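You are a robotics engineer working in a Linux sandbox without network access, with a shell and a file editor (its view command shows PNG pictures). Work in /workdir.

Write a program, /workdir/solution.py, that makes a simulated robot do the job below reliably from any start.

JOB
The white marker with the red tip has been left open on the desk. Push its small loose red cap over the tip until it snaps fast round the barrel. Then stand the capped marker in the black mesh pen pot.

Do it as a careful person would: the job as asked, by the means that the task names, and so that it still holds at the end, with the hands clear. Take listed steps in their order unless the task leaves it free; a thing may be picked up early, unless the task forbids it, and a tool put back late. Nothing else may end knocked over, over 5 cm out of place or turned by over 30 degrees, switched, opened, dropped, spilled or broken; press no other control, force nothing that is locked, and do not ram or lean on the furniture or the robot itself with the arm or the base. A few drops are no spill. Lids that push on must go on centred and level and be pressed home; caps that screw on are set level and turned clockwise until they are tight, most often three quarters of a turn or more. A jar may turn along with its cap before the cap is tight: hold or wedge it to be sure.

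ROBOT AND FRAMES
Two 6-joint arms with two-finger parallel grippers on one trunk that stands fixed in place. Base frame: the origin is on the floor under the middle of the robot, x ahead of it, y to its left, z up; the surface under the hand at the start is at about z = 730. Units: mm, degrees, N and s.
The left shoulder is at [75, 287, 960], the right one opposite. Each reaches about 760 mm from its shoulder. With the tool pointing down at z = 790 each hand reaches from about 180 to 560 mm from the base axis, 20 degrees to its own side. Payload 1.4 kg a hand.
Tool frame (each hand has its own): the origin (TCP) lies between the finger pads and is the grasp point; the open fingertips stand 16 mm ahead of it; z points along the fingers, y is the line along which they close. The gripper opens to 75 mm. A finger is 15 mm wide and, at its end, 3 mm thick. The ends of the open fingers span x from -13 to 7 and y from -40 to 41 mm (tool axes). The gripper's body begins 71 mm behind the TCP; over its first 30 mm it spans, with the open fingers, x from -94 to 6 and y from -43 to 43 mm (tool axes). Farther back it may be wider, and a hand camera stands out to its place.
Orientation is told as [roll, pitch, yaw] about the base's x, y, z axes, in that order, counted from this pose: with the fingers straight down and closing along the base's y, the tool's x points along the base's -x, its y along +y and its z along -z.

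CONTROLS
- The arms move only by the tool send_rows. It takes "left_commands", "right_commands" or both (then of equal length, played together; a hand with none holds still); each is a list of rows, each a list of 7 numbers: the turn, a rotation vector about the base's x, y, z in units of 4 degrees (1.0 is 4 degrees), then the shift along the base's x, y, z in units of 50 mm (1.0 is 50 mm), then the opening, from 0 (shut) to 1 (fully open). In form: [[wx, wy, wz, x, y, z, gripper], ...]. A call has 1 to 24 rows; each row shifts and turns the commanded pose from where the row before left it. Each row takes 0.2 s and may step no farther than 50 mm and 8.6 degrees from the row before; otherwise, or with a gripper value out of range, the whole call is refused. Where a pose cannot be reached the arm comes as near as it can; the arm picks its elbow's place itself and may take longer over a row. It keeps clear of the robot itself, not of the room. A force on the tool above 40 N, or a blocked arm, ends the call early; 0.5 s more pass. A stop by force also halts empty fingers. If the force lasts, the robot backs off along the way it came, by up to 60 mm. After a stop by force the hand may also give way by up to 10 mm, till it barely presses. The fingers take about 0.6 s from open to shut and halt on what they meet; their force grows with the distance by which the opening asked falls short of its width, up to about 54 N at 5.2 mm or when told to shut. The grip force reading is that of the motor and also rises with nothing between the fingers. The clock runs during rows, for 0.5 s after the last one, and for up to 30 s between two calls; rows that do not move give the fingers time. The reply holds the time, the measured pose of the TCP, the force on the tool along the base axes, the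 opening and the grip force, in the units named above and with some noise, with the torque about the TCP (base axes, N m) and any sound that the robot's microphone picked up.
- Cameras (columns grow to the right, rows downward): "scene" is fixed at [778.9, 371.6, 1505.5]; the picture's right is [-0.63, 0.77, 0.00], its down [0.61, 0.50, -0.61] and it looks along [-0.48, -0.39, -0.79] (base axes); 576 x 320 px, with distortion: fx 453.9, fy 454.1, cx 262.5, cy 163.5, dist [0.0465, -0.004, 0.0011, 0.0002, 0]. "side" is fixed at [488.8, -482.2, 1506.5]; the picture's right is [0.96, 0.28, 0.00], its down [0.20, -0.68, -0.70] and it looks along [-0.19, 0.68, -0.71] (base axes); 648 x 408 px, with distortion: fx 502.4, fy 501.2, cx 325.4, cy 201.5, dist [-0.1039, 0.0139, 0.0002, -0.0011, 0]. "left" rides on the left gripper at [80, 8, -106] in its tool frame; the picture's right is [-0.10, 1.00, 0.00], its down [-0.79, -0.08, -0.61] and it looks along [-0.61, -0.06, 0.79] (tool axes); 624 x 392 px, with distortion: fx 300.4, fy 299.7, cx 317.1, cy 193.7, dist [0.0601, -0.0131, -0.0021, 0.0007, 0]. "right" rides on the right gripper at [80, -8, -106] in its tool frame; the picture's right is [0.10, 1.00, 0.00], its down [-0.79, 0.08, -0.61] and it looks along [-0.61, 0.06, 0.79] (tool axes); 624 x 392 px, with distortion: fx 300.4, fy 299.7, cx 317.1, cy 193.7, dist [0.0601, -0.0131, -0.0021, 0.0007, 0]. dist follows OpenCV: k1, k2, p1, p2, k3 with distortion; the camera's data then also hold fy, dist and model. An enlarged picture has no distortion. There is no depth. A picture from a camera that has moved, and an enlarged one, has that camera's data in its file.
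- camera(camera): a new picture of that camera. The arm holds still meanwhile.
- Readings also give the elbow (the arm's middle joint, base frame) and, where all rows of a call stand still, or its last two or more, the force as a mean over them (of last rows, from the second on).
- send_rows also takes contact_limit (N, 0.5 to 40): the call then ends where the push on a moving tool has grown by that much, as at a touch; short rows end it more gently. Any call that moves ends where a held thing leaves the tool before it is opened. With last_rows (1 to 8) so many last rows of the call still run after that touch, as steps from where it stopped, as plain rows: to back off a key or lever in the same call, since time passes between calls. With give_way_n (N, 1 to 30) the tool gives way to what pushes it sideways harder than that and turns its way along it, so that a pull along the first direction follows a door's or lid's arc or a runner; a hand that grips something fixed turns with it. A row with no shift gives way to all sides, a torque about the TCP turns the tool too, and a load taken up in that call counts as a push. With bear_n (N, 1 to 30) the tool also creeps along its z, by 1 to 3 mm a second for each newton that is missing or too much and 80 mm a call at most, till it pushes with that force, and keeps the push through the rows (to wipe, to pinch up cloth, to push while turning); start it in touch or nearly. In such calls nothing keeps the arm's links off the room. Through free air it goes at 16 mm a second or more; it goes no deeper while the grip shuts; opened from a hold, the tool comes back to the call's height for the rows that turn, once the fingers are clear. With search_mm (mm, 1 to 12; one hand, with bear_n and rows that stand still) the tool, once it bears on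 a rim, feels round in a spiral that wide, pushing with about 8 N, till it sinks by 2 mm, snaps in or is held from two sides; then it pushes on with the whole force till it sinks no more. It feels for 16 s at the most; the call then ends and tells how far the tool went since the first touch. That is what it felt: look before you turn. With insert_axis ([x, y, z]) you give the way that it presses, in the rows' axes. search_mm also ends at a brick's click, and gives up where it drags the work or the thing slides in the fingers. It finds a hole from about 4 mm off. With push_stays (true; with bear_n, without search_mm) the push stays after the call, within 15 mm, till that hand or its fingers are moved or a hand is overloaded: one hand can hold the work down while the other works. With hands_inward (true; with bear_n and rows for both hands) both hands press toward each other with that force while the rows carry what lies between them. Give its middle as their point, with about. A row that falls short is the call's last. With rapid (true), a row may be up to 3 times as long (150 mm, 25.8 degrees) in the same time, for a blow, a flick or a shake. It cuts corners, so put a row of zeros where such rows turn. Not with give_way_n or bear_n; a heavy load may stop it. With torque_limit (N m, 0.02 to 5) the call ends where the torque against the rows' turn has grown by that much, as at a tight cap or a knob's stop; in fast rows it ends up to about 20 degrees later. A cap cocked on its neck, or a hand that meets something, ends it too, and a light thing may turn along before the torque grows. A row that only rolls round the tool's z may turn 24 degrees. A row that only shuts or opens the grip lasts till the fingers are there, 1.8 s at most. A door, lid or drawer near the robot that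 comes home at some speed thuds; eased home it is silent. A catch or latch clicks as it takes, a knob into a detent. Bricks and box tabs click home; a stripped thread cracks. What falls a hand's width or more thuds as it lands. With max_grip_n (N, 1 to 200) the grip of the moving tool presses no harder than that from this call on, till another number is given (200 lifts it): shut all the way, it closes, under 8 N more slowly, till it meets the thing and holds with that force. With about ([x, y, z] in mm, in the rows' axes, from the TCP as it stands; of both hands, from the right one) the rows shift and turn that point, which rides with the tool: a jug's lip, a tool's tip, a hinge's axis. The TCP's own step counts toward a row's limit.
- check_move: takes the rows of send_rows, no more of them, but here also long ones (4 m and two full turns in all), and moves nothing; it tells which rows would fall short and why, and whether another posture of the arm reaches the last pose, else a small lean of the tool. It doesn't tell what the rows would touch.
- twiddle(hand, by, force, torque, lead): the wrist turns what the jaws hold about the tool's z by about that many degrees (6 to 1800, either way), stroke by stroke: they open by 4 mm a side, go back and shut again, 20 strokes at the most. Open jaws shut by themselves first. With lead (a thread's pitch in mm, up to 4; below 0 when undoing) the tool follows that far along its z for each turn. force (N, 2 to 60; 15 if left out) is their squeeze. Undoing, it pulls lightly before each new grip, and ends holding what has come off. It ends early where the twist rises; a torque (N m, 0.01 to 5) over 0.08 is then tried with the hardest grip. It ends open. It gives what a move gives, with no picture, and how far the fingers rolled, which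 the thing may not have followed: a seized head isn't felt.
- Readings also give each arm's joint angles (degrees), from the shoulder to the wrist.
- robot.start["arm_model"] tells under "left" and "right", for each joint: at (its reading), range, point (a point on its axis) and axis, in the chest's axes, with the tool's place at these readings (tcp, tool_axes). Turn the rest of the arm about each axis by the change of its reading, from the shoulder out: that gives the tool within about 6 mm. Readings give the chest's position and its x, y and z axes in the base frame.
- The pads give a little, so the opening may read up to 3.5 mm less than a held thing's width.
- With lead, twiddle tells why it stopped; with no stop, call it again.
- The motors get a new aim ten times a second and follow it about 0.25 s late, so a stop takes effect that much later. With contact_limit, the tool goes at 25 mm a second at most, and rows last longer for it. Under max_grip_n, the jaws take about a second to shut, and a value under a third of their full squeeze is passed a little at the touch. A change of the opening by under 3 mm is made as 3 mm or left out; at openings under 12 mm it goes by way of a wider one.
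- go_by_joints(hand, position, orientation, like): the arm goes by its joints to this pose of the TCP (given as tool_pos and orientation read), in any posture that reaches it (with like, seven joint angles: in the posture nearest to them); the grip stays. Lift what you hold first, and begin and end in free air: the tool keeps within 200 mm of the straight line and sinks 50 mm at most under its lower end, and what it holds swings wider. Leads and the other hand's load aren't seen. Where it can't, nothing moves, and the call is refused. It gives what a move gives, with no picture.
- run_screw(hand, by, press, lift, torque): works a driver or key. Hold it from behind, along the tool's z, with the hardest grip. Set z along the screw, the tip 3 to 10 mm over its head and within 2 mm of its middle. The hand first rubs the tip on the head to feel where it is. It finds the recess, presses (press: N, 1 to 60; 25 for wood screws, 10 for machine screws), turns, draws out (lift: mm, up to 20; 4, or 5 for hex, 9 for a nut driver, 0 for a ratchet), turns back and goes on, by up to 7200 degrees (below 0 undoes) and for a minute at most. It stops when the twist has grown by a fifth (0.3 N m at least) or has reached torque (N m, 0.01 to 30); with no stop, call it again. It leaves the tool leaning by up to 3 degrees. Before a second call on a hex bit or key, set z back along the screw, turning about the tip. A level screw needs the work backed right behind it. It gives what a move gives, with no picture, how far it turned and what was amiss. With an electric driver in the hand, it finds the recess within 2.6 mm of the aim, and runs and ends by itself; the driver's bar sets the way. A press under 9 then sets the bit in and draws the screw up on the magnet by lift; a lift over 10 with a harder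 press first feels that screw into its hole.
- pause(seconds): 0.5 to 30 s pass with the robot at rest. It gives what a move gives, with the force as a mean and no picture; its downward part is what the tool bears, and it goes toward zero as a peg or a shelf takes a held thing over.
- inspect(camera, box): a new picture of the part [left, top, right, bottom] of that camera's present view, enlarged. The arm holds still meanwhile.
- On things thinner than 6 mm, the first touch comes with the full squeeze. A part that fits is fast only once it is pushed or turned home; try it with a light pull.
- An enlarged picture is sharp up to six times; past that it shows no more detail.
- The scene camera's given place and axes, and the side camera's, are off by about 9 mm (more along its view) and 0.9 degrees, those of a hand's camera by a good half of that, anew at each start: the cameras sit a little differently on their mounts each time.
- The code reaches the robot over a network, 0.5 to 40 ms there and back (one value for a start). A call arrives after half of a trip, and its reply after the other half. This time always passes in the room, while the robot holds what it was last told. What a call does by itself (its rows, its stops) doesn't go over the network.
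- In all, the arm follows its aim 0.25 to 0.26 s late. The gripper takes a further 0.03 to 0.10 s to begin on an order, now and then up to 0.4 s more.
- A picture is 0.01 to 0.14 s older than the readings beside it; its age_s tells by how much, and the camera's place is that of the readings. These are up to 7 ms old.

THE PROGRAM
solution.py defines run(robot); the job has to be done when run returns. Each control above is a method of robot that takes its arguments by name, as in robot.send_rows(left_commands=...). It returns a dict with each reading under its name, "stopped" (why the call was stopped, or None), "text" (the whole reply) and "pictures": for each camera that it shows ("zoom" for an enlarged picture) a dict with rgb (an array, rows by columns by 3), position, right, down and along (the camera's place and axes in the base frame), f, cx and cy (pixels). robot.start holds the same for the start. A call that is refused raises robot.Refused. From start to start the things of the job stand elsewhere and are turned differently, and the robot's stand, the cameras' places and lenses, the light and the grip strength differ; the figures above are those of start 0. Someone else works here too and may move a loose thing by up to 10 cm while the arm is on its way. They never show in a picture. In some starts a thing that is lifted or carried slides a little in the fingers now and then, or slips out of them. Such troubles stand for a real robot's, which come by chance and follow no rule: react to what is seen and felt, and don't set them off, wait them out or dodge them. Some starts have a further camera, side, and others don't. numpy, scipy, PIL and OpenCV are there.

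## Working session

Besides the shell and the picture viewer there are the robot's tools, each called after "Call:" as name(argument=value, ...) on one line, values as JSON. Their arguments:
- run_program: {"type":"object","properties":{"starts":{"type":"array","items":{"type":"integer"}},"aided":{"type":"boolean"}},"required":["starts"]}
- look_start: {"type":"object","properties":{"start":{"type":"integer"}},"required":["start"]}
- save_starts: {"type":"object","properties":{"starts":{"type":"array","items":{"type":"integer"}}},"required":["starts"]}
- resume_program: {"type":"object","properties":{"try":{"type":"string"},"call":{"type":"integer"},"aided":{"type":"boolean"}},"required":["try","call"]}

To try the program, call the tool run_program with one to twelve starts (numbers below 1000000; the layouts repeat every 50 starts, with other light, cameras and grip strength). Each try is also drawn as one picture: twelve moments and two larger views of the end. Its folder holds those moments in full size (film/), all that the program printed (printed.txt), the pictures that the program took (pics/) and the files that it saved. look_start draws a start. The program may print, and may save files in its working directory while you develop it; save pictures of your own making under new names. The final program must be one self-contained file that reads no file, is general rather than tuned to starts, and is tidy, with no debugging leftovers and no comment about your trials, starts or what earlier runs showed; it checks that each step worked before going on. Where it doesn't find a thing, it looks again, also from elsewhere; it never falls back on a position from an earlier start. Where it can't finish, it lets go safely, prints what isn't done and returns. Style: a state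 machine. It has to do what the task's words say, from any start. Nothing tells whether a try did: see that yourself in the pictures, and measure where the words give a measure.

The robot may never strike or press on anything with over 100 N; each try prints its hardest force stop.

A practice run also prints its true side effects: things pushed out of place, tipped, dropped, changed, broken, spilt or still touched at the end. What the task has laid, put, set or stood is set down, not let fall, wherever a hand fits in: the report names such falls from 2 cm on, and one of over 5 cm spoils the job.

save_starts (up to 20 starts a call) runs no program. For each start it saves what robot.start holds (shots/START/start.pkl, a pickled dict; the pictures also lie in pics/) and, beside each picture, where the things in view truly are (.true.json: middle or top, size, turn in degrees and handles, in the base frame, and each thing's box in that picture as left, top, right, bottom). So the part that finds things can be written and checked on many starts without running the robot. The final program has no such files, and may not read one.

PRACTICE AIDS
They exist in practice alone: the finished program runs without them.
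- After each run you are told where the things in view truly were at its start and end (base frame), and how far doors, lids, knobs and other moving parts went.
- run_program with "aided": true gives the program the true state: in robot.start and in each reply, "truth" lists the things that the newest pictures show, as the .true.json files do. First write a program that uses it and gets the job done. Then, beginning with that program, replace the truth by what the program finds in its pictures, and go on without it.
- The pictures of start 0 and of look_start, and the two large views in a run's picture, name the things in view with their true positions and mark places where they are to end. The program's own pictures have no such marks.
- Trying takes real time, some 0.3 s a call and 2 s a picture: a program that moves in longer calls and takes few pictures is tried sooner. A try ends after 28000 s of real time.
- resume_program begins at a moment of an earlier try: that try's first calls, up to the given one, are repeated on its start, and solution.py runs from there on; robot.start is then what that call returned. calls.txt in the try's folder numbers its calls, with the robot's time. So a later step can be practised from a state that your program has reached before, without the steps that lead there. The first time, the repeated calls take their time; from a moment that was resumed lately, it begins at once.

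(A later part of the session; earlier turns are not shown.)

```bash
cd /workdir && ls -la . src tools runs && cat src/a_geo.py
```

```text
.:
total 44
drwxr-xr-x  9 agent agent 4096 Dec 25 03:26 .
drwxr-xr-x 22 root  root  4096 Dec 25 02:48 ..
drwxr-xr-x  2 agent agent 4096 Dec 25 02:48 pics
drwxr-xr-x  6 agent agent 4096 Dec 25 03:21 runs
drwxr-xr-x 62 agent agent 4096 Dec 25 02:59 shots
-rw-r--r--  1 agent agent 4817 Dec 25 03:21 solution.py
drwxr-xr-x  2 agent agent 4096 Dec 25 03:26 src
drwxr-xr-x  3 agent agent 4096 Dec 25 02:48 start0
drwxr-xr-x  2 agent agent 4096 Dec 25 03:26 tools
drwxr-xr-x  2 agent agent 4096 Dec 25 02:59 viz

runs:
total 24
drwxr-xr-x 6 agent agent 4096 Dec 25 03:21 .
drwxr-xr-x 9 agent agent 4096 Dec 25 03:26 ..
drwxr-xr-x 4 agent agent 4096 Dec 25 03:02 004_start0
drwxr-xr-x 4 agent agent 4096 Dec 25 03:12 005_start0
drwxr-xr-x 4 agent agent 4096 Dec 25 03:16 006_start0
drwxr-xr-x 4 agent agent 4096 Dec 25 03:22 007_start0

src:
total 56
drwxr-xr-x 2 agent agent  4096 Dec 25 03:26 .
drwxr-xr-x 9 agent agent  4096 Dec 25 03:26 ..
-rw-r--r-- 1 agent agent  5826 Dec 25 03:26 a_geo.py
-rw-r--r-- 1 agent agent 16439 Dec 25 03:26 b_vis.py
-rw-r--r-- 1 agent agent 12383 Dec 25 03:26 c_arm.py
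-rw-r--r-- 1 agent agent  1258 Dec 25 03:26 z_dbg.py

tools:
total 80
drwxr-xr-x 2 agent agent 4096 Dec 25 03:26 .
drwxr-xr-x 9 agent agent 4096 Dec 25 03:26 ..
-rw-r--r-- 1 agent agent 3945 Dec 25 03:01 base.py
-rw-r--r-- 1 agent agent 1389 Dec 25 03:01 e1.py
-rw-r--r-- 1 agent agent 1978 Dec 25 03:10 e2.py
-rw-r--r-- 1 agent agent 2250 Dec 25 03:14 e3.py
-rw-r--r-- 1 agent agent  872 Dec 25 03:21 e4.py
-rw-r--r-- 1 agent agent 1111 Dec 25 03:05 err.py
-rw-r--r-- 1 agent agent 2288 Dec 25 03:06 joinsearch.py
-rw-r--r-- 1 agent agent  808 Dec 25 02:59 mont.py
-rw-r--r-- 1 agent agent 1329 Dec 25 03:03 reach.py
-rw-r--r-- 1 agent agent  671 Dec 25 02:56 summ.py
-rw-r--r-- 1 agent agent 2795 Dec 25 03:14 t1.py
-rw-r--r-- 1 agent agent  837 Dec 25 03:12 t2.py
-rw-r--r-- 1 agent agent  350 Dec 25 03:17 t3.py
-rw-r--r-- 1 agent agent 4485 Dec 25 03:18 t4.py
-rw-r--r-- 1 agent agent  937 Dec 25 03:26 t5.py
-rw-r--r-- 1 agent agent 5838 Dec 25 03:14 vis.py
"""Cap the open marker and stand it in the mesh pen pot.

The right hand takes the cap and the left hand the marker.  Both hand cameras
guide the cap onto the tip.  The left hand then lays the capped marker down,
takes it again by the cap and, watched by the right hand's camera, stands it in
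the pot.  The arms' readings are only roughly true, so every fine move is made
from a fresh picture, relative to the fingers or to the other part.

Units are mm, degrees and N.  A pose is a 4 x 4 matrix in the base frame.
"""
import itertools
import math
from dataclasses import dataclass

import cv2
import numpy as np
from scipy.ndimage import map_coordinates
from scipy.spatial.transform import Rotation
import pickle, time  #dbg

X_AXIS, Y_AXIS, UP = np.eye(3)
DESK = 730.0                      # height of the desk top
CLEAR = DESK + 112.0              # hands and loads cross the desk above this
WORK_AREA = ((150.0, 900.0), (-500.0, 560.0))


# ---------------------------------------------------------------- geometry

def unit(v):
    return np.asarray(v, float) / np.linalg.norm(v)


def turn(vector):
    """The rotation matrix of a rotation vector in degrees."""
    return cv2.Rodrigues(np.radians(np.asarray(vector, float)))[0]


def turn_of(matrix):
    return Rotation.from_matrix(matrix).as_rotvec(degrees=True)


def angle_about(axis, a, b):
    """The turn about the axis that brings a over b."""
    return math.degrees(math.atan2(np.linalg.det([axis, a, b]), a @ b - (a @ axis) * (b @ axis)))


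def angle_between(a, b):
    return math.degrees(math.acos(np.clip(unit(a) @ unit(b), -1, 1)))


def across(v, axis):
    """The part of v that is square to the axis."""
    return v - axis * (v @ axis)


def heading(azimuth, elevation=0.0):
    a, e = math.radians(azimuth), math.radians(elevation)
    return np.array([math.cos(a) * math.cos(e), math.sin(a) * math.cos(e), math.sin(e)])


def frame(z, y):
    """Axes with the given z, and with y as near as possible to the given one."""
    z = unit(z)
    y = unit(across(np.asarray(y, float), z))
    return np.column_stack([np.cross(y, z), y, z])


def pose(position, axes):
    result = np.eye(4)
    result[:3, :3], result[:3, 3] = axes, position
    return result


def place(by, points):
    return np.asarray(points, float) @ by[:3, :3].T + by[:3, 3]


def inverse(t):
    return pose(-t[:3, :3].T @ t[:3, 3], t[:3, :3].T)


def shifted(t, shift):
    return pose(t[:3, 3] + shift, t[:3, :3])


def swing(pivot, rotation, shift=0.0):
    """The motion that turns about a pivot and then shifts."""
    return pose(pivot - rotation @ pivot + shift, rotation)


def distance(a, b):
    return float(np.linalg.norm(a[:3, 3] - b[:3, 3]))


def twist(a, b):
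    return float(np.linalg.norm(turn_of(a[:3, :3] @ b[:3, :3].T)))


# ------------------------------------------------------------------ shapes

RED, WHITE, BLACK = "red", "white", "black"


def rings(*profile):
    """Points on a solid of revolution about z, from (z, radius) pairs."""
    a = np.linspace(0, 2 * np.pi, 48, endpoint=False)
    return np.vstack([np.column_stack([r * np.cos(a), r * np.sin(a), z + 0 * a]) for z, r in profile])


@dataclass(frozen=True, eq=False)
class Shape:
    """A thing as convex parts (points, colour), and the middle of its striking colour."""
    name: str
    parts: tuple
    middle: tuple

    def points(self, colour=None):
        return np.vstack([p for p, c in self.parts if colour in (None, c)])


# The marker's origin is its shoulder and the cap's is its mouth, with z towards
# the tip and the closed end, so the two frames coincide when the cap is home.
RADIUS, BARREL_LENGTH, TIP_LENGTH, CAP_LENGTH = 9.05, 94.3, 32.7, 40.0
BARREL = (rings((0, RADIUS), (-BARREL_LENGTH, RADIUS)), WHITE)
NECK = (rings((0, 6.15), (14, 6.15), (22.8, 2.9)), RED)
NIB = (rings((22.8, 2.1), (28, 2.1), (TIP_LENGTH, 0.9)), RED)
SLEEVE = (rings((0, 9.1), (CAP_LENGTH - 0.3, 9.1), (CAP_LENGTH, 8.8)), RED)
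CLIP = (np.array(list(itertools.product((8, 12.1), (-2, 2), (9, 37.8)))), RED)
MARKER = Shape("marker", (NECK, NIB, BARREL), (0, 0, 12))
CAP = Shape("cap", (SLEEVE, CLIP), (0, 0, 20))
CAPPED = Shape("capped marker", (SLEEVE, CLIP, BARREL), (0, 0, 20))

# The pot's origin is the middle of its foot.
POT_RADIUS, POT_HEIGHT, POT_FLOOR = 40.0, 98.0, 5.0
POT = Shape("pen pot", ((rings((0, POT_RADIUS - 1), (POT_HEIGHT, POT_RADIUS)), BLACK),), (0, 0, 49))

# A finger's outline as its hand's camera sees it: tool x, distance out from the pad, tool z.
FINGER = np.array([[7.5, 24.1, -54.2], [6.3, 7.65, -11.7], [5.7, 3.1, 16.6],
                   [4.8, 0.5, 16.6], [-7.7, 0.1, 14.1], [-41.3, 1.55, -26.4]])

# Balls (tool x, y, z, radius) that cover a hand behind its fingertips, camera included.
HAND_BALLS = np.array([[-8, 0, -18, 20], [-22, 0, -48, 34], [-18, 26, -85, 27], [-18, -26, -85, 27],
                       [-70, 26, -85, 27], [-70, -26, -85, 27], [-44, 0, -125, 38], [-44, 0, -175, 48],
                       [20, 0, -130, 14], [50, 0, -125, 14], [88, 0, -116, 26]], float)


def finger_outline(gap, side):
    return np.column_stack([FINGER[:, 0], side * (gap / 2 + FINGER[:, 1]), FINGER[:, 2]])


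@dataclass
class Body:
    """A shape at a pose, with how far (mm, degrees) that pose may be off."""
    shape: Shape
    pose: np.ndarray
    slack: tuple = (15.0, 4.0)
    fit: float = 0.0              # share of its coloured outline that lay on edges
    barrel_fit: float = 0.0       # the same for the white barrel

    @property
    def axis(self):
        return self.pose[:3, 2]

    @property
    def middle(self):
        return place(self.pose, self.shape.middle)

    def at(self, z):
        return place(self.pose, (0, 0, z))

    def moved(self, motion, slack=None):
        return Body(self.shape, motion @ self.pose, slack or self.slack)
```

```bash
cd /workdir && cat src/b_vis.py
```

```text
# ------------------------------------------------------------------ vision

def camera_pose(picture):
    axes = np.column_stack([picture["right"], picture["down"], picture["along"]])
    return pose(picture["position"], Rotation.from_matrix(axes).as_matrix())


def sample(image, pixels):
    return map_coordinates(image, [pixels[..., 1], pixels[..., 0]], order=1, mode="nearest")


def depth_inside(polygon, pixels):
    """How many pixels inside a convex polygon each point lies."""
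    edge = np.roll(polygon, -1, 0) - polygon
    normal = np.column_stack([edge[:, 1], -edge[:, 0]])
    normal /= np.linalg.norm(normal, axis=1)[:, None] + 1e-12
    return -(pixels @ normal.T - (polygon * normal).sum(1)).max(1)


class View:
    """A picture, freed of distortion and colour cast, with the pose of its camera."""

    def __init__(self, picture, camera):
        self.camera = camera
        self.f = float(picture["f"])
        self.centre = np.array([picture["cx"], picture["cy"]], float)
        self.fingers = []         # outlines of the camera's own fingers
        rgb = np.ascontiguousarray(picture["rgb"][..., :3])
        self.height, self.width = rgb.shape[:2]
        if "dist" in picture:
            plain = np.array([[self.f, 0, self.centre[0]], [0, self.f, self.centre[1]], [0, 0, 1]])
            lens = plain.copy()
            lens[1, 1] = picture.get("fy", self.f)
            maps = cv2.initUndistortRectifyMap(lens, np.asarray(picture["dist"], float), None, plain,
                                               (self.width, self.height), cv2.CV_32FC1)
            rgb = cv2.remap(rgb, *maps, cv2.INTER_CUBIC, borderMode=cv2.BORDER_REPLICATE)
        self.raw = rgb  #dbg
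        self.picture = picture  #dbg
        rgb = cv2.GaussianBlur(rgb.astype(np.float32), (0, 0), 0.7)
        pixels = rgb[::4, ::4].reshape(-1, 3)
        white = np.median(pixels[pixels.sum(1) >= np.median(pixels.sum(1))], 0) + 1
        self.rgb = rgb * (white.mean() / white)
        self.redness = np.log((self.rgb[..., 0] + 8) / (self.rgb[..., 1:].max(2) + 8))
        self.light = np.log(self.rgb.mean(2) + 20)

    @property
    def eye(self):
        return self.camera[:3, 3]

    def depth(self, points):
        return (points - self.eye) @ self.camera[:3, 2]

    def pixels(self, points):
        local = (points - self.eye) @ self.camera[:3, :3]
        return local[..., :2] / np.maximum(local[..., 2:], 1.0) * self.f + self.centre

    def ray(self, pixel):
        return unit(self.camera[:3, :3] @ np.append((pixel - self.centre) / self.f, 1.0))

    def shows(self, pixels, border=3):
        u, v = pixels[..., 0], pixels[..., 1]
        return (u > border) & (u < self.width - 1 - border) & (v > border) & (v < self.height - 1 - border)

    def hull(self, points):
        """The points that make up the outline of a convex part, and their pixels."""
        pixels = self.pixels(points)
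        order = cv2.convexHull(pixels.astype(np.float32), returnPoints=False)[:, 0]
        return points[order], pixels[order]

    def hidden(self, pixels, margin=3):
        """Which pixels are off the picture or on the camera's own fingers."""
        hidden = ~self.shows(pixels)
        for polygon in self.fingers:
            hidden |= depth_inside(polygon, pixels) > -margin
        return hidden

    def motion_terms(self, points, pixels, normals, pivot):
        """How edge points move along their normals per mm of shift and degree of turn."""
        planes = np.column_stack([normals, -((pixels - self.centre) / self.f * normals).sum(1)])
        shift = planes @ self.camera[:3, :3].T * (self.f / self.depth(points))[:, None]
        return np.column_stack([shift, np.radians(np.cross(points - pivot, shift))])


def outline(view, body, others=()):
    """Visible points of a body's outline: places, pixels, outward normals and kinds.

    A kind is 1 where red ends outwards, -1 where it begins, 2 where black ends, else 0.
    """
    hulls = [view.hull(place(body.pose, points)) + (colour,) for points, colour in body.shape.parts]
    barrel_in_front = (view.eye - body.pose[:3, 3]) @ body.axis < 0
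    covers = [view.hull(place(o.pose, p))[1] for o in others for p, c in o.shape.parts if c == RED]
    found = []
    for corners, polygon, colour in hulls:
        edge = np.roll(polygon, -1, 0) - polygon
        length = np.linalg.norm(edge, axis=1) + 1e-9
        run = np.append(0, np.cumsum(length))
        step = max(run[-1] / 400, 6.0 if colour == WHITE else 3.0)
        along = np.arange(step / 2, run[-1], step)
        k = np.searchsorted(run, along) - 1
        after = (k + 1) % len(polygon)
        share = (along - run[k]) / length[k]
        depth = view.depth(corners)
        true_share = share * depth[k] / (share * depth[k] + (1 - share) * depth[after])
        points = corners[k] + (corners[after] - corners[k]) * true_share[:, None]
        pixels = polygon[k] + edge[k] * share[:, None]
        normals = np.column_stack([edge[k, 1], -edge[k, 0]]) / length[k, None]
        kinds = np.full(len(k), {RED: 1, WHITE: 0, BLACK: 2}[colour])
        keep = ~view.hidden(pixels)
        for _, other, other_colour in hulls:
            if other is polygon or (colour, other_colour, barrel_in_front) == (RED, WHITE, False):
                continue
            inside = depth_inside(other, pixels) > -0.5
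            if (colour, other_colour, barrel_in_front) == (WHITE, RED, True):
                kinds[inside] = -1
            else:
                keep &= ~inside
        for cover in covers:
            keep &= depth_inside(cover, pixels) < -3
        found.append((points[keep], pixels[keep], normals[keep], kinds[keep]))
    return [np.concatenate(column) for column in zip(*found)]


def find_edges(view, pixels, normals, kinds, reach):
    """Offset along each normal, and strength, of the best edge of the wanted kind."""
    steps = np.arange(-reach - 1.5, reach + 1.6, 0.5)
    probe = pixels[:, None] + normals[:, None] * steps[None, :, None]
    redness = np.clip(sample(view.redness, probe), 0, 0.55)
    rgb = np.stack([sample(view.rgb[..., c], probe) for c in range(3)], -1)
    level = rgb.mean(2)
    change = np.linalg.norm(rgb[:, 4:-2] - rgb[:, 2:-4], axis=2) / (level[:, 3:-3] + 40)
    kinds, steps = kinds[:, None], steps[3:-3]
    fall = np.where(kinds == 2, 0.5 * np.log((level[:, 6:] + 20) / (level[:, :-6] + 20)),
                    (redness[:, :-6] - redness[:, 6:]) * kinds)
    score = np.where(kinds == 0, 0.5 * np.minimum(change, 0.3) + 0.02 * change,
                     np.sqrt(np.maximum(fall, 0) * change))
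    best = np.argmax(score * (1 - 0.3 * (steps / reach) ** 2), 1)
    rows = np.arange(len(best))
    weight = np.maximum(change - 0.6 * change[rows, best][:, None], 0)
    weight *= np.abs(steps - steps[best][:, None]) <= 1.5
    return weight @ steps / (weight.sum(1) + 1e-9), score[rows, best]


def robust_step(terms, offsets, weights, slack, pull, reach):
    """Least-squares motion onto the edges, with outliers damped and a pull towards the prior."""
    prior = np.diag(4.0 / slack ** 2)
    step = np.zeros(len(slack))
    for sweep in range(6):
        scale = max(0.4, reach / (2 + sweep))
        weighted = terms.T * (weights / (1 + ((offsets - terms @ step) / scale) ** 2))
        step = np.linalg.solve(weighted @ terms + prior, weighted @ offsets + prior @ pull)
    return step


def track(views, bodies, reaches=(12, 10, 8, 6, 4, 3, 2, 2)):
    """Move the bodies onto their edges in the views; any view but the first may move as well."""
    pivot = bodies[0].middle
    slack = np.repeat(np.ravel([b.slack for b in bodies] + [(8.0, 3.0)] * (len(views) - 1)), 3)
    total = np.zeros(len(slack))
    for reach in reaches:
        columns = []
        for (v, view), (b, body) in itertools.product(enumerate(views), enumerate(bodies)):
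            points, pixels, normals, kinds = outline(view, body, [o for o in bodies if o is not body])
            offsets, strength = find_edges(view, pixels, normals, kinds, reach)
            terms = np.zeros((len(points), len(slack)))
            terms[:, 6 * b:6 * b + 6] = view.motion_terms(points, pixels, normals, body.middle)
            if v:
                first = 6 * (len(bodies) + v - 1)
                terms[:, first:first + 6] = -view.motion_terms(points, pixels, normals, pivot)
            columns.append((terms, offsets, strength, kinds, np.full(len(points), v), np.full(len(points), b)))
        terms, offsets, strength, kinds, in_view, of_body = (np.concatenate(c) for c in zip(*columns))
        weights = np.clip((strength - 0.015) / 0.04, 0, 1) * np.where(kinds == 0, 0.4 * (reach <= 4), 1)
        step = robust_step(terms, offsets, weights, slack, -total, reach)
        total += step
        for body, part in zip(bodies, step.reshape(-1, 6)):
            body.pose = swing(body.middle, turn(part[3:]), part[:3]) @ body.pose
        for view, part in zip(views[1:], step.reshape(-1, 6)[len(bodies):]):
            view.camera = swing(pivot, turn(part[3:]), part[:3]) @ view.camera
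    on_edge = (np.abs(offsets - terms @ step) < 1.0) & (strength > np.where(kinds == 0, 0.025, 0.04))

    def share(chosen):
        return on_edge[chosen].sum() / max(chosen.sum(), 24)

    for b, body in enumerate(bodies):
        body.fit = min(share((of_body == b) & (in_view == v) & (kinds != 0)) for v in range(len(views)))
        body.barrel_fit = share((of_body == b) & (kinds == 0))


def slide(view, body, reach):
    """Swing a body about the camera, by up to reach mm, onto the best red patch; gives the match."""
    size = view.f / max(view.depth(body.middle), 50.0)
    scale = min(1.0, 1.6 / size)
    polygons = [view.hull(place(body.pose, p))[1] * scale for p, c in body.shape.parts if c == RED]
    low, high = np.floor(np.vstack(polygons).min(0)) - 5, np.ceil(np.vstack(polygons).max(0)) + 5
    room = int(reach * size * scale) + 1
    if (high - low).max() > 400:
        return -1.0
    inside = np.zeros((high - low).astype(int)[::-1], np.uint8)
    for polygon in polygons:
        cv2.fillConvexPoly(inside, np.rint((polygon - low) * 16).astype(np.int32), 1, shift=4)
    around = cv2.dilate(inside, np.ones((7, 7))) - inside
    kernel = (inside / inside.sum() - around / around.sum()).astype(np.float32)
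    red = cv2.GaussianBlur(np.clip(view.redness / 0.4, 0, 1), (0, 0), 0.4 / scale)
    window = cv2.warpAffine(red, np.array([[scale, 0, room - low[0]], [0, scale, room - low[1]]]),
                            (kernel.shape[1] + 2 * room, kernel.shape[0] + 2 * room))
    match = cv2.matchTemplate(window, kernel, cv2.TM_CCORR)
    match -= 0.05 * (np.hypot(*(np.indices(match.shape) - room)) / room) ** 2
    _, score, _, best = cv2.minMaxLoc(match)
    pixel = view.pixels(body.middle)
    rotation = np.cross(view.ray(pixel), view.ray(pixel + (np.array(best) - room) / scale))
    body.pose = swing(view.eye, turn(np.degrees(rotation))) @ body.pose
    return score


def with_best_clip(view, body):
    """The cap turned about its axis so that the clip suits the picture best."""
    def score(candidate):
        _, pixels, normals, kinds = outline(view, candidate)
        offsets, strength = find_edges(view, pixels, normals, kinds, 3)
        good = (strength > 0.04) & (np.abs(offsets) < 1.5)
        return (np.where(good, 0.3, -1.0) * (kinds != 0)).sum()

    return max((body.moved(swing(body.middle, turn(body.axis * a))) for a in range(0, 360, 10)), key=score)


def settle_on(view, body):
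    """Fit a roughly placed body to one view."""
    if body.shape is MARKER:
        track([view], [body])
        return body
    plain = Body(Shape("", tuple(p for p in body.shape.parts if p is not CLIP), CAP.middle), body.pose, body.slack)
    track([view], [plain], (12, 10, 8, 6, 4, 3))
    body = with_best_clip(view, Body(body.shape, plain.pose, body.slack))
    track([view], [body], (8, 6, 4, 3, 2, 2))
    return body


def red_spots(view):
    """Places on the desk where the view shows a red patch about as big as the cap or the tip."""
    count, labels, stats, centres = cv2.connectedComponentsWithStats((view.redness > 0.25).astype(np.uint8))
    spots = []
    for k in range(1, count):
        ray = view.ray(centres[k])
        if stats[k, 4] < 8 or ray[2] > -0.3 or view.redness[labels == k].max() < 0.45:
            continue
        spot = view.eye + ray * (DESK + 14 - view.eye[2]) / ray[2]
        size = view.depth(spot) / view.f
        within = all(low < c < high for c, (low, high) in zip(spot, WORK_AREA))
        if within and 50 < stats[k, 4] * size ** 2 < 2000 and stats[k, 2:4].max() * size < 85:
            spots.append(spot)
    return spots


def resting_ways(shape, spot):
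    """The ways in which a shape can rest on the desk at a spot."""
    ways = [(frame(heading(a), UP), RADIUS) for a in range(0, 180 if shape is CAP else 360, 12)]
    if shape is CAP:
        ways += [(turn(UP * a), CAP_LENGTH / 2) for a in range(0, 360, 90)]
    return [(Body(shape, pose(spot - axes @ shape.middle, axes), (15.0, 3.0)), DESK + height)
            for axes, height in ways]


def guesses(view, shape, spot, reach):
    """Resting poses of a shape near a spot, as (match, body), the best first."""
    found = []
    for body, height in resting_ways(shape, spot):
        ray = body.middle - view.eye
        body.pose = shifted(body.pose, ray * (height - body.middle[2]) / ray[2])
        found.append((slide(view, body, reach), body))
    return sorted(found, key=lambda entry: -entry[0])


def recognise(view, shape, spot, reach=20.0):
    """The shape resting near the spot in an enlarged view, or None."""
    ranked = [body for match, body in guesses(view, shape, spot, reach) if match > 0.3]
    tried = []
    for body in ranked:
        if len(tried) < 4 and all(angle_between(body.axis, other.axis) > 20 for other in tried):
            tried.append(body)
    fitted = [(guess.moved(np.eye(4)), settle_on(view, guess)) for guess in tried]
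    fitted = [body for guess, body in fitted
              if abs(angle_between(body.axis, UP) - angle_between(guess.axis, UP)) < 12
              and abs(view.depth(body.middle) / view.depth(guess.middle) - 1) < 0.18]
    best = max(fitted, key=lambda body: body.fit + 0.5 * body.barrel_fit * (shape is CAPPED), default=None)
    note("recognise", shape.name, spot.round(), [(round(b.fit, 2), round(b.barrel_fit, 2), b.axis.round(2).tolist()) for b in fitted])  #dbg
    return best if best and best.fit > 0.65 else None


def camera_in_hand(view, gap):
    """The pose of a hand's camera in its tool frame, found from the open fingers, and the fit.

    The view's own camera pose is the nominal one, in the tool frame.
    """
    points, tangents = [], []
    for side in (-1, 1):
        corners = finger_outline(gap, side)
        for a, b, count in zip(corners, corners[1:], (14, 10, 4, 4, 14)):
            points.append(a + (b - a) * np.linspace(0.15, 0.85, count)[:, None])
            tangents.append(np.tile(unit(b - a) * side, (count, 1)))
    points = np.vstack(points)
    along = view.pixels(points + 0.1 * np.vstack(tangents)) - view.pixels(points)
    normals = np.column_stack([-along[:, 1], along[:, 0]]) / np.linalg.norm(along, axis=1)[:, None]

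    down, right = np.gradient(cv2.GaussianBlur(view.light, (0, 0), 1.5))
    shifts = np.array(list(itertools.product(range(-13, 14), range(-13, 14), range(-24, 25, 2))), float)
    shifts = shifts @ view.camera[:3, :3].T
    pixels = np.rint(view.pixels(points + shifts[:, None])).astype(int)
    u, v = pixels[..., 0].clip(0, view.width - 1), pixels[..., 1].clip(0, view.height - 1)
    rise = right[v, u] * normals[:, 0] + down[v, u] * normals[:, 1]
    match = np.sqrt(np.clip(np.maximum(rise, -0.3 * rise), 0, 0.15)).mean(1)
    view.camera = shifted(view.camera, -shifts[match.argmax()])

    slack, total = np.array([30.0] * 3 + [1.5] * 3), np.zeros(6)
    for reach in (4, 3, 2, 2):
        pixels = view.pixels(points)
        offsets, strength = find_edges(view, pixels, normals, np.full(len(points), 2), reach)
        terms = -view.motion_terms(points, pixels, normals, view.eye)
        step = robust_step(terms, offsets, np.clip(strength / 0.05, 0, 1), slack, -total, reach)
        total += step
        view.camera = swing(view.eye, turn(step[3:]), step[:3]) @ view.camera
    return view.camera, float(np.mean((np.abs(offsets - terms @ step) < 0.7) & (strength > 0.02)))
```

```bash
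cd /workdir && cat src/c_arm.py src/z_dbg.py && cat tools/t5.py
```

```text
# -------------------------------------------------------------------- arms

class Setback(Exception):
    """A step did not work; the job goes on from what is then seen and held."""


class Arm:
    """One arm: its kinematics, its latest readings and what it holds."""
    JOINTS = [0, 1, 3, 4, 5, 6]   # the readings have an idle third entry

    def __init__(self, name, start):
        self.name = name
        model = start["arm_model"][name]
        chest = pose(start["chest position"], np.transpose(start["chest axes"]))
        self.rest = np.array(model["at"], float)[self.JOINTS]
        self.limits = np.array(model["range"], float)[self.JOINTS]
        self.points = place(chest, np.array(model["point"])[self.JOINTS])
        self.axes = np.array([unit(chest[:3, :3] @ model["axis"][j]) for j in self.JOINTS])
        self.rest_pose = chest @ pose(model["tcp"], Rotation.from_matrix(np.transpose(model["tool_axes"])).as_matrix())
        roll_point, roll_axis = self.points[5], self.axes[5]
        self.wrist = roll_point + roll_axis * ((self.points[4] - roll_point) @ roll_axis)
        self.side = math.copysign(1, self.points[0][1])
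        self.read(start)
        self.opening = min(1.0, self.gap / 75)
        self.nominal_camera = inverse(self.pose) @ camera_pose(start["pictures"][name])
        self.camera = self.nominal_camera
        self.calibrated = False
        self.load = None          # the held body, in the tool frame

    def read(self, reply):
        upright = Rotation.from_euler("xyz", reply[self.name + "_orientation"], degrees=True).as_matrix()
        self.pose = pose(reply[self.name + "_tool_pos"], upright @ np.diag([-1.0, 1.0, -1.0]))
        self.joints = np.array(reply[self.name + "_joint angles"], float)[self.JOINTS]
        self.gap = reply[self.name + "_finger_gap"]
        self.force = np.array(reply.get(self.name + "_mean force", reply[self.name + "_wrist_force"]), float)

    def held(self, slack=(2.0, 1.5)):
        """The held body in the base frame."""
        return self.load.moved(self.pose, slack)

    def forward(self, joints):
        motion = np.eye(4)
        for point, axis, angle in zip(self.points, self.axes, joints - self.rest):
            motion = motion @ swing(point, turn(axis * angle))
        return motion @ self.rest_pose

    def solve(self, goal):
        """The joint angles for a tool pose, limits aside, or None beyond the arm's length."""
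        base, shoulder, elbow, bend = self.points[:4]
        pitch_axis, yaw_axis, roll_axis = self.axes[1], self.axes[4], self.axes[5]
        motion = goal @ inverse(self.rest_pose)
        first = angle_about(self.axes[0], self.wrist - base, place(motion, self.wrist) - base)
        motion = swing(base, turn(-first * self.axes[0])) @ motion
        pointing = motion[:3, :3] @ roll_axis
        pitch = angle_about(pitch_axis, roll_axis, pointing)
        pitched = turn(pitch * pitch_axis)
        yaw = angle_about(yaw_axis, roll_axis, pitched.T @ pointing)
        rolled = (pitched @ turn(yaw * yaw_axis)).T @ motion[:3, :3]
        roll = angle_about(roll_axis, yaw_axis, rolled @ yaw_axis)
        span = place(motion, self.wrist) - pitched @ (self.wrist - bend) - shoulder
        upper, lower = elbow - shoulder, bend - elbow
        cosine = (span @ span - upper @ upper - lower @ lower) / (2 * np.linalg.norm(upper) * np.linalg.norm(lower))
        if abs(cosine) > 1:
            return None
        bent = angle_about(pitch_axis, upper, lower)
        third = math.copysign(math.degrees(math.acos(cosine)), bent) - bent
        second = angle_about(pitch_axis, upper + turn(third * pitch_axis) @ lower, span)
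        joints = self.rest + [first, second, third, pitch - second - third, yaw, roll]
        middle = self.limits.mean(1)
        return (joints - middle + 180) % 360 - 180 + middle

    def ease(self, goal):
        """Degrees left to the nearest joint limit or to the stretched elbow; negative out of reach."""
        joints = self.solve(goal)
        if joints is None:
            return -90.0
        return float(min((joints - self.limits[:, 0]).min(), (self.limits[:, 1] - joints).min(), joints[2] - 20))

    def bearing(self, point):
        """The azimuth of a point from the arm's base."""
        return angle_about(UP, X_AXIS, point - self.points[0])

    def reaching(self, point, tilt=0.0):
        """The tool at a point with a plain wrist, its fingers leaning outwards by tilt."""
        bearing = self.bearing(point)
        return pose(point, frame(heading(bearing, tilt - 90), heading(bearing + 90)))

    def path(self, start, goal, pace):
        """Poses along the straight line, easing in and out; wide turns go the joints' way round."""
        ends = [self.solve(start), self.solve(goal)]
        by_joints = twist(start, goal) > 25 and all(end is not None for end in ends)
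        rotation = turn_of(goal[:3, :3] @ start[:3, :3].T)

        def at(share):
            axes = (self.forward(ends[0] + (ends[1] - ends[0]) * share)[:3, :3] if by_joints
                    else turn(rotation * share) @ start[:3, :3])
            return pose(start[:3, 3] + (goal[:3, 3] - start[:3, 3]) * share, axes)

        fastest = 8 * max(twist(at(k / 8), at((k + 1) / 8)) for k in range(8))
        count = math.ceil(1.5 * max(distance(start, goal) / pace, fastest / 7.0, 0.1))
        return [at(t * t * (3 - 2 * t)) for t in np.arange(1, count + 1) / count]

    def lowest(self, tool):
        """The height of the lowest point of the hand and its load at a tool pose."""
        heights = [*(place(tool, HAND_BALLS[:, :3])[:, 2] - HAND_BALLS[:, 3]), place(tool, (0, 0, 17))[2]]
        if self.load:
            heights.append(place(tool @ self.load.pose, self.load.shape.points())[:, 2].min())
        return min(heights)


def room_between(tool_a, tool_b):
    """The free distance between two hands, fingertips aside."""
    a, b = place(tool_a, HAND_BALLS[:, :3]), place(tool_b, HAND_BALLS[:, :3])
    free = np.linalg.norm(a[:, None] - b, axis=2) - HAND_BALLS[:, 3] - HAND_BALLS[:, 3, None]
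    free[0, 0] = np.inf
    return float(free.min())


def room_to_pot(tool, pot):
    """The free distance between a hand and the pot."""
    if pot is None:
        return 100.0
    balls = place(tool, HAND_BALLS[:, :3])
    beside = np.linalg.norm(balls[:, :2] - pot[:2], axis=1) - POT_RADIUS
    above = balls[:, 2] - DESK - POT_HEIGHT
    return float((np.hypot(beside.clip(0), above.clip(0)) - HAND_BALLS[:, 3]).min())


def room_to_trunk(tool):
    """The free distance between a hand and the beam that carries the arms."""
    balls = place(tool, HAND_BALLS[:, :3])
    return float((np.hypot((balls[:, 0] - 75).clip(0), (balls[:, 2] - 925).clip(0)) - HAND_BALLS[:, 3]).min())


class Rig:
    """Moves and pictures of the robot."""

    def __init__(self, robot):
        self.robot = robot
        self.left, self.right = Arm("left", robot.start), Arm("right", robot.start)
        self.arms = {"left": self.left, "right": self.right}
        self.lenses = robot.start["pictures"]
        self.fixed = [name for name in self.lenses if name not in self.arms]
        self.reply = robot.start

    def other(self, arm):
        return self.right if arm is self.left else self.left

    def take_in(self, reply):
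        self.reply = reply
        lost = []
        for arm in self.arms.values():
            arm.read(reply)
            if arm.load and arm.gap < 12:
                lost.append(arm.load.shape.name)
                arm.load = None
        if reply["stopped"]: note("STOP", reply["stopped"])  #dbg
        extra = [t for t in reply["text"].split("\n") if not t.startswith(("left", "right", "chest", "t:", "stopped"))]  #dbg
        if extra: note("TEXT", extra)  #dbg
        if lost:
            raise Setback(f"the {lost[0]} slipped out of the fingers")

    @staticmethod
    def rows(arm, poses):
        steps = zip([arm.pose] + poses, poses)
        return [[*(turn_of(b[:3, :3] @ a[:3, :3].T) / 4).tolist(), *((b[:3, 3] - a[:3, 3]) / 50).tolist(), arm.opening]
                for a, b in steps]

    def play(self, arm, rows, **options):
        """Send rows; true when they ran to their end."""
        for first in range(0, len(rows), 24):
            self.take_in(self.robot.send_rows(**{arm.name + "_commands": rows[first:first + 24]}, **options))
            if self.reply["stopped"]:
                return False
        return True

    def move(self, arm, goal, pace=25.0, within=None):
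        """Go straight to a pose; with within, go on correcting until the reading is that near."""
        for _ in range(5 if within else 1):
            if not self.play(arm, self.rows(arm, arm.path(arm.pose, goal, pace))):
                raise Setback(f"the {arm.name} arm was stopped: {self.reply['stopped']}")
            if within and distance(arm.pose, goal) < within and twist(arm.pose, goal) < max(within, 0.8):
                break
        if distance(arm.pose, goal) > 25:
            raise Setback(f"the {arm.name} arm fell short of its aim")

    def rise(self, arm, height=CLEAR):
        """Lift the hand straight up until all of it is above a height."""
        lift = height - arm.lowest(arm.pose)
        if lift > 4:
            self.move(arm, shifted(arm.pose, UP * lift), pace=18.0)

    def travel(self, arm, goal, within=None):
        """Go to a pose over the top of the things on the desk."""
        if np.linalg.norm((goal - arm.pose)[:2, 3]) > 30 or twist(goal, arm.pose) > 20:
            self.rise(arm)
            ends = [shifted(p, UP * max(0.0, CLEAR - arm.lowest(p))) for p in (arm.pose, goal)]
            poses = [shifted(p, UP * max(0.0, CLEAR - arm.lowest(p))) for p in arm.path(*ends, pace=28.0)]
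            if not self.play(arm, self.rows(arm, poses)):
                raise Setback(f"the {arm.name} arm was stopped: {self.reply['stopped']}")
        self.move(arm, goal, pace=18.0, within=within)

    def park(self, arm):
        """Take an arm out of the other one's way."""
        spot = np.array([340.0, 270.0 * arm.side, 880.0])
        if arm.pose[1, 3] * arm.side < 240 or arm.lowest(arm.pose) < CLEAR - 10:
            self.travel(arm, arm.reaching(spot))

    def grip(self, arm, gap):
        arm.opening = gap / 75
        self.play(arm, [[0.0] * 6 + [arm.opening]])

    def view(self, name, picture):
        arm = self.arms.get(name)
        if arm is None:
            return View(picture, camera_pose(picture))
        tool = camera_pose(picture) @ inverse(arm.nominal_camera)
        view = View(picture, tool @ arm.camera)
        for side in (-1, 1):
            corners = np.vstack([finger_outline(arm.gap, side), [7, side * arm.gap / 2, -60], [-70, side * arm.gap / 2, -60]])
            view.fingers.append(view.hull(place(tool, corners))[1])
        return view

    def look(self, name):
        return self.view(name, self.robot.camera(camera=name)["pictures"][name])

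    def look_closely(self, name, points, margin):
        """An enlarged view of some points with a margin (mm) round them; None when they are out of sight."""
        lens, arm = self.lenses[name], self.arms.get(name)
        local = place(inverse(arm.pose @ arm.camera if arm else camera_pose(lens)), np.atleast_2d(points))
        if local[:, 2].min() < 30:
            return None
        size = np.array(lens["rgb"].shape[1::-1], float)
        pixels = local[:, :2] / local[:, 2:] * lens["f"] + (lens["cx"], lens["cy"])
        margin *= lens["f"] / local[:, 2].mean()
        low, high = np.maximum(pixels.min(0) - margin, 0), np.minimum(pixels.max(0) + margin, size)
        if (high - low).min() < 8:
            return None
        half = size / 2 * np.clip(((high - low) / size).max(), 1 / 6, 1)
        centre = np.clip((low + high) / 2, half, size - half)
        box = np.rint([*(centre - half), *(centre + half)]).astype(int).tolist()
        return self.view(name, self.robot.inspect(camera=name, box=box)["pictures"]["zoom"])

    def calibrate(self, arm, picture):
        """Find where the hand's camera truly sits, from a picture of its open fingers."""
        camera, fit = camera_in_hand(View(picture, arm.nominal_camera), arm.gap)
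        note("calib", arm.name, (camera[:3, 3] - arm.nominal_camera[:3, 3]).round(1), round(fit, 2))  #dbg
        if fit > 0.6:
            arm.camera, arm.calibrated = camera, True


DBG = {"n": 0, "robot": None}  #dbg
def note(*a):  #dbg
    print(*a)  #dbg
def show(tag, view, bodies):  #dbg
    if view is None: return  #dbg
    im = np.ascontiguousarray(view.raw[..., ::-1]).copy()  #dbg
    for b in bodies:  #dbg
        if b is None: continue  #dbg
        _, px, _, kinds = outline(view, b, [o for o in bodies if o is not None and o is not b])  #dbg
        for (u, v), k in zip(px, kinds): cv2.circle(im, (int(round(u)), int(round(v))), 0, (0, 255, 0) if k else (255, 255, 0), -1)  #dbg
    for P in view.fingers: cv2.polylines(im, [np.rint(P).astype(np.int32)], True, (120, 60, 0), 1)  #dbg
    cv2.putText(im, tag + " " + " ".join(f"{b.fit:.2f}/{b.barrel_fit:.2f}" for b in bodies if b), (3, 380 if im.shape[0] > 385 else 310), 0, 0.5, (255, 255, 255), 1)  #dbg
    DBG["n"] += 1  #dbg
    cv2.imwrite(f"v{DBG['n']:03d}_{tag}.jpg", im, [cv2.IMWRITE_JPEG_QUALITY, 90])  #dbg
    pic = {k: v for k, v in view.picture.items() if k != "rgb"}  #dbg
    pic["png"] = cv2.imencode(".png", np.ascontiguousarray(view.picture["rgb"]))[1]  #dbg
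    pickle.dump(dict(pic=pic, camera=view.camera, fingers=view.fingers, bodies=[(b.shape.name, b.pose, b.fit, b.barrel_fit) for b in bodies if b]), open(f"v{DBG['n']:03d}_{tag}.pkl", "wb"))  #dbg
import sys,json,pickle; sys.path.insert(0,'tools'); from mont import mont
for f in ('a_geo','b_vis','c_arm','z_dbg'): exec(open(f'src/{f}.py').read())
class Rb: pass
def note(*a): pass
offs=[];fits=[];t0=time.time()
for s in range(60):
    r=Rb(); r.start=pickle.load(open(f'shots/{s}/start.pkl','rb')); rig=Rig(r)
    for a in rig.arms.values():
        cam,fit=camera_in_hand(View(r.start['pictures'][a.name],a.nominal_camera),a.gap)
        offs.append(np.r_[cam[:3,3]-a.nominal_camera[:3,3],turn_of(cam[:3,:3]@a.nominal_camera[:3,:3].T)]); fits.append(fit)
        if s<3:
            rng=np.random.default_rng(s); q=rng.uniform(a.limits[:,0]*.4+30,a.limits[:,1]*.6); print(np.abs(a.solve(a.forward(q))-q).max().round(2),np.abs(a.solve(a.pose)-a.joints).max().round(2),a.nominal_camera[:3,3].round(1))
offs=np.array(offs); print(offs.mean(0).round(2),offs.std(0).round(2),offs[:2].round(1),np.sort(fits)[:8].round(2),time.time()-t0)
```

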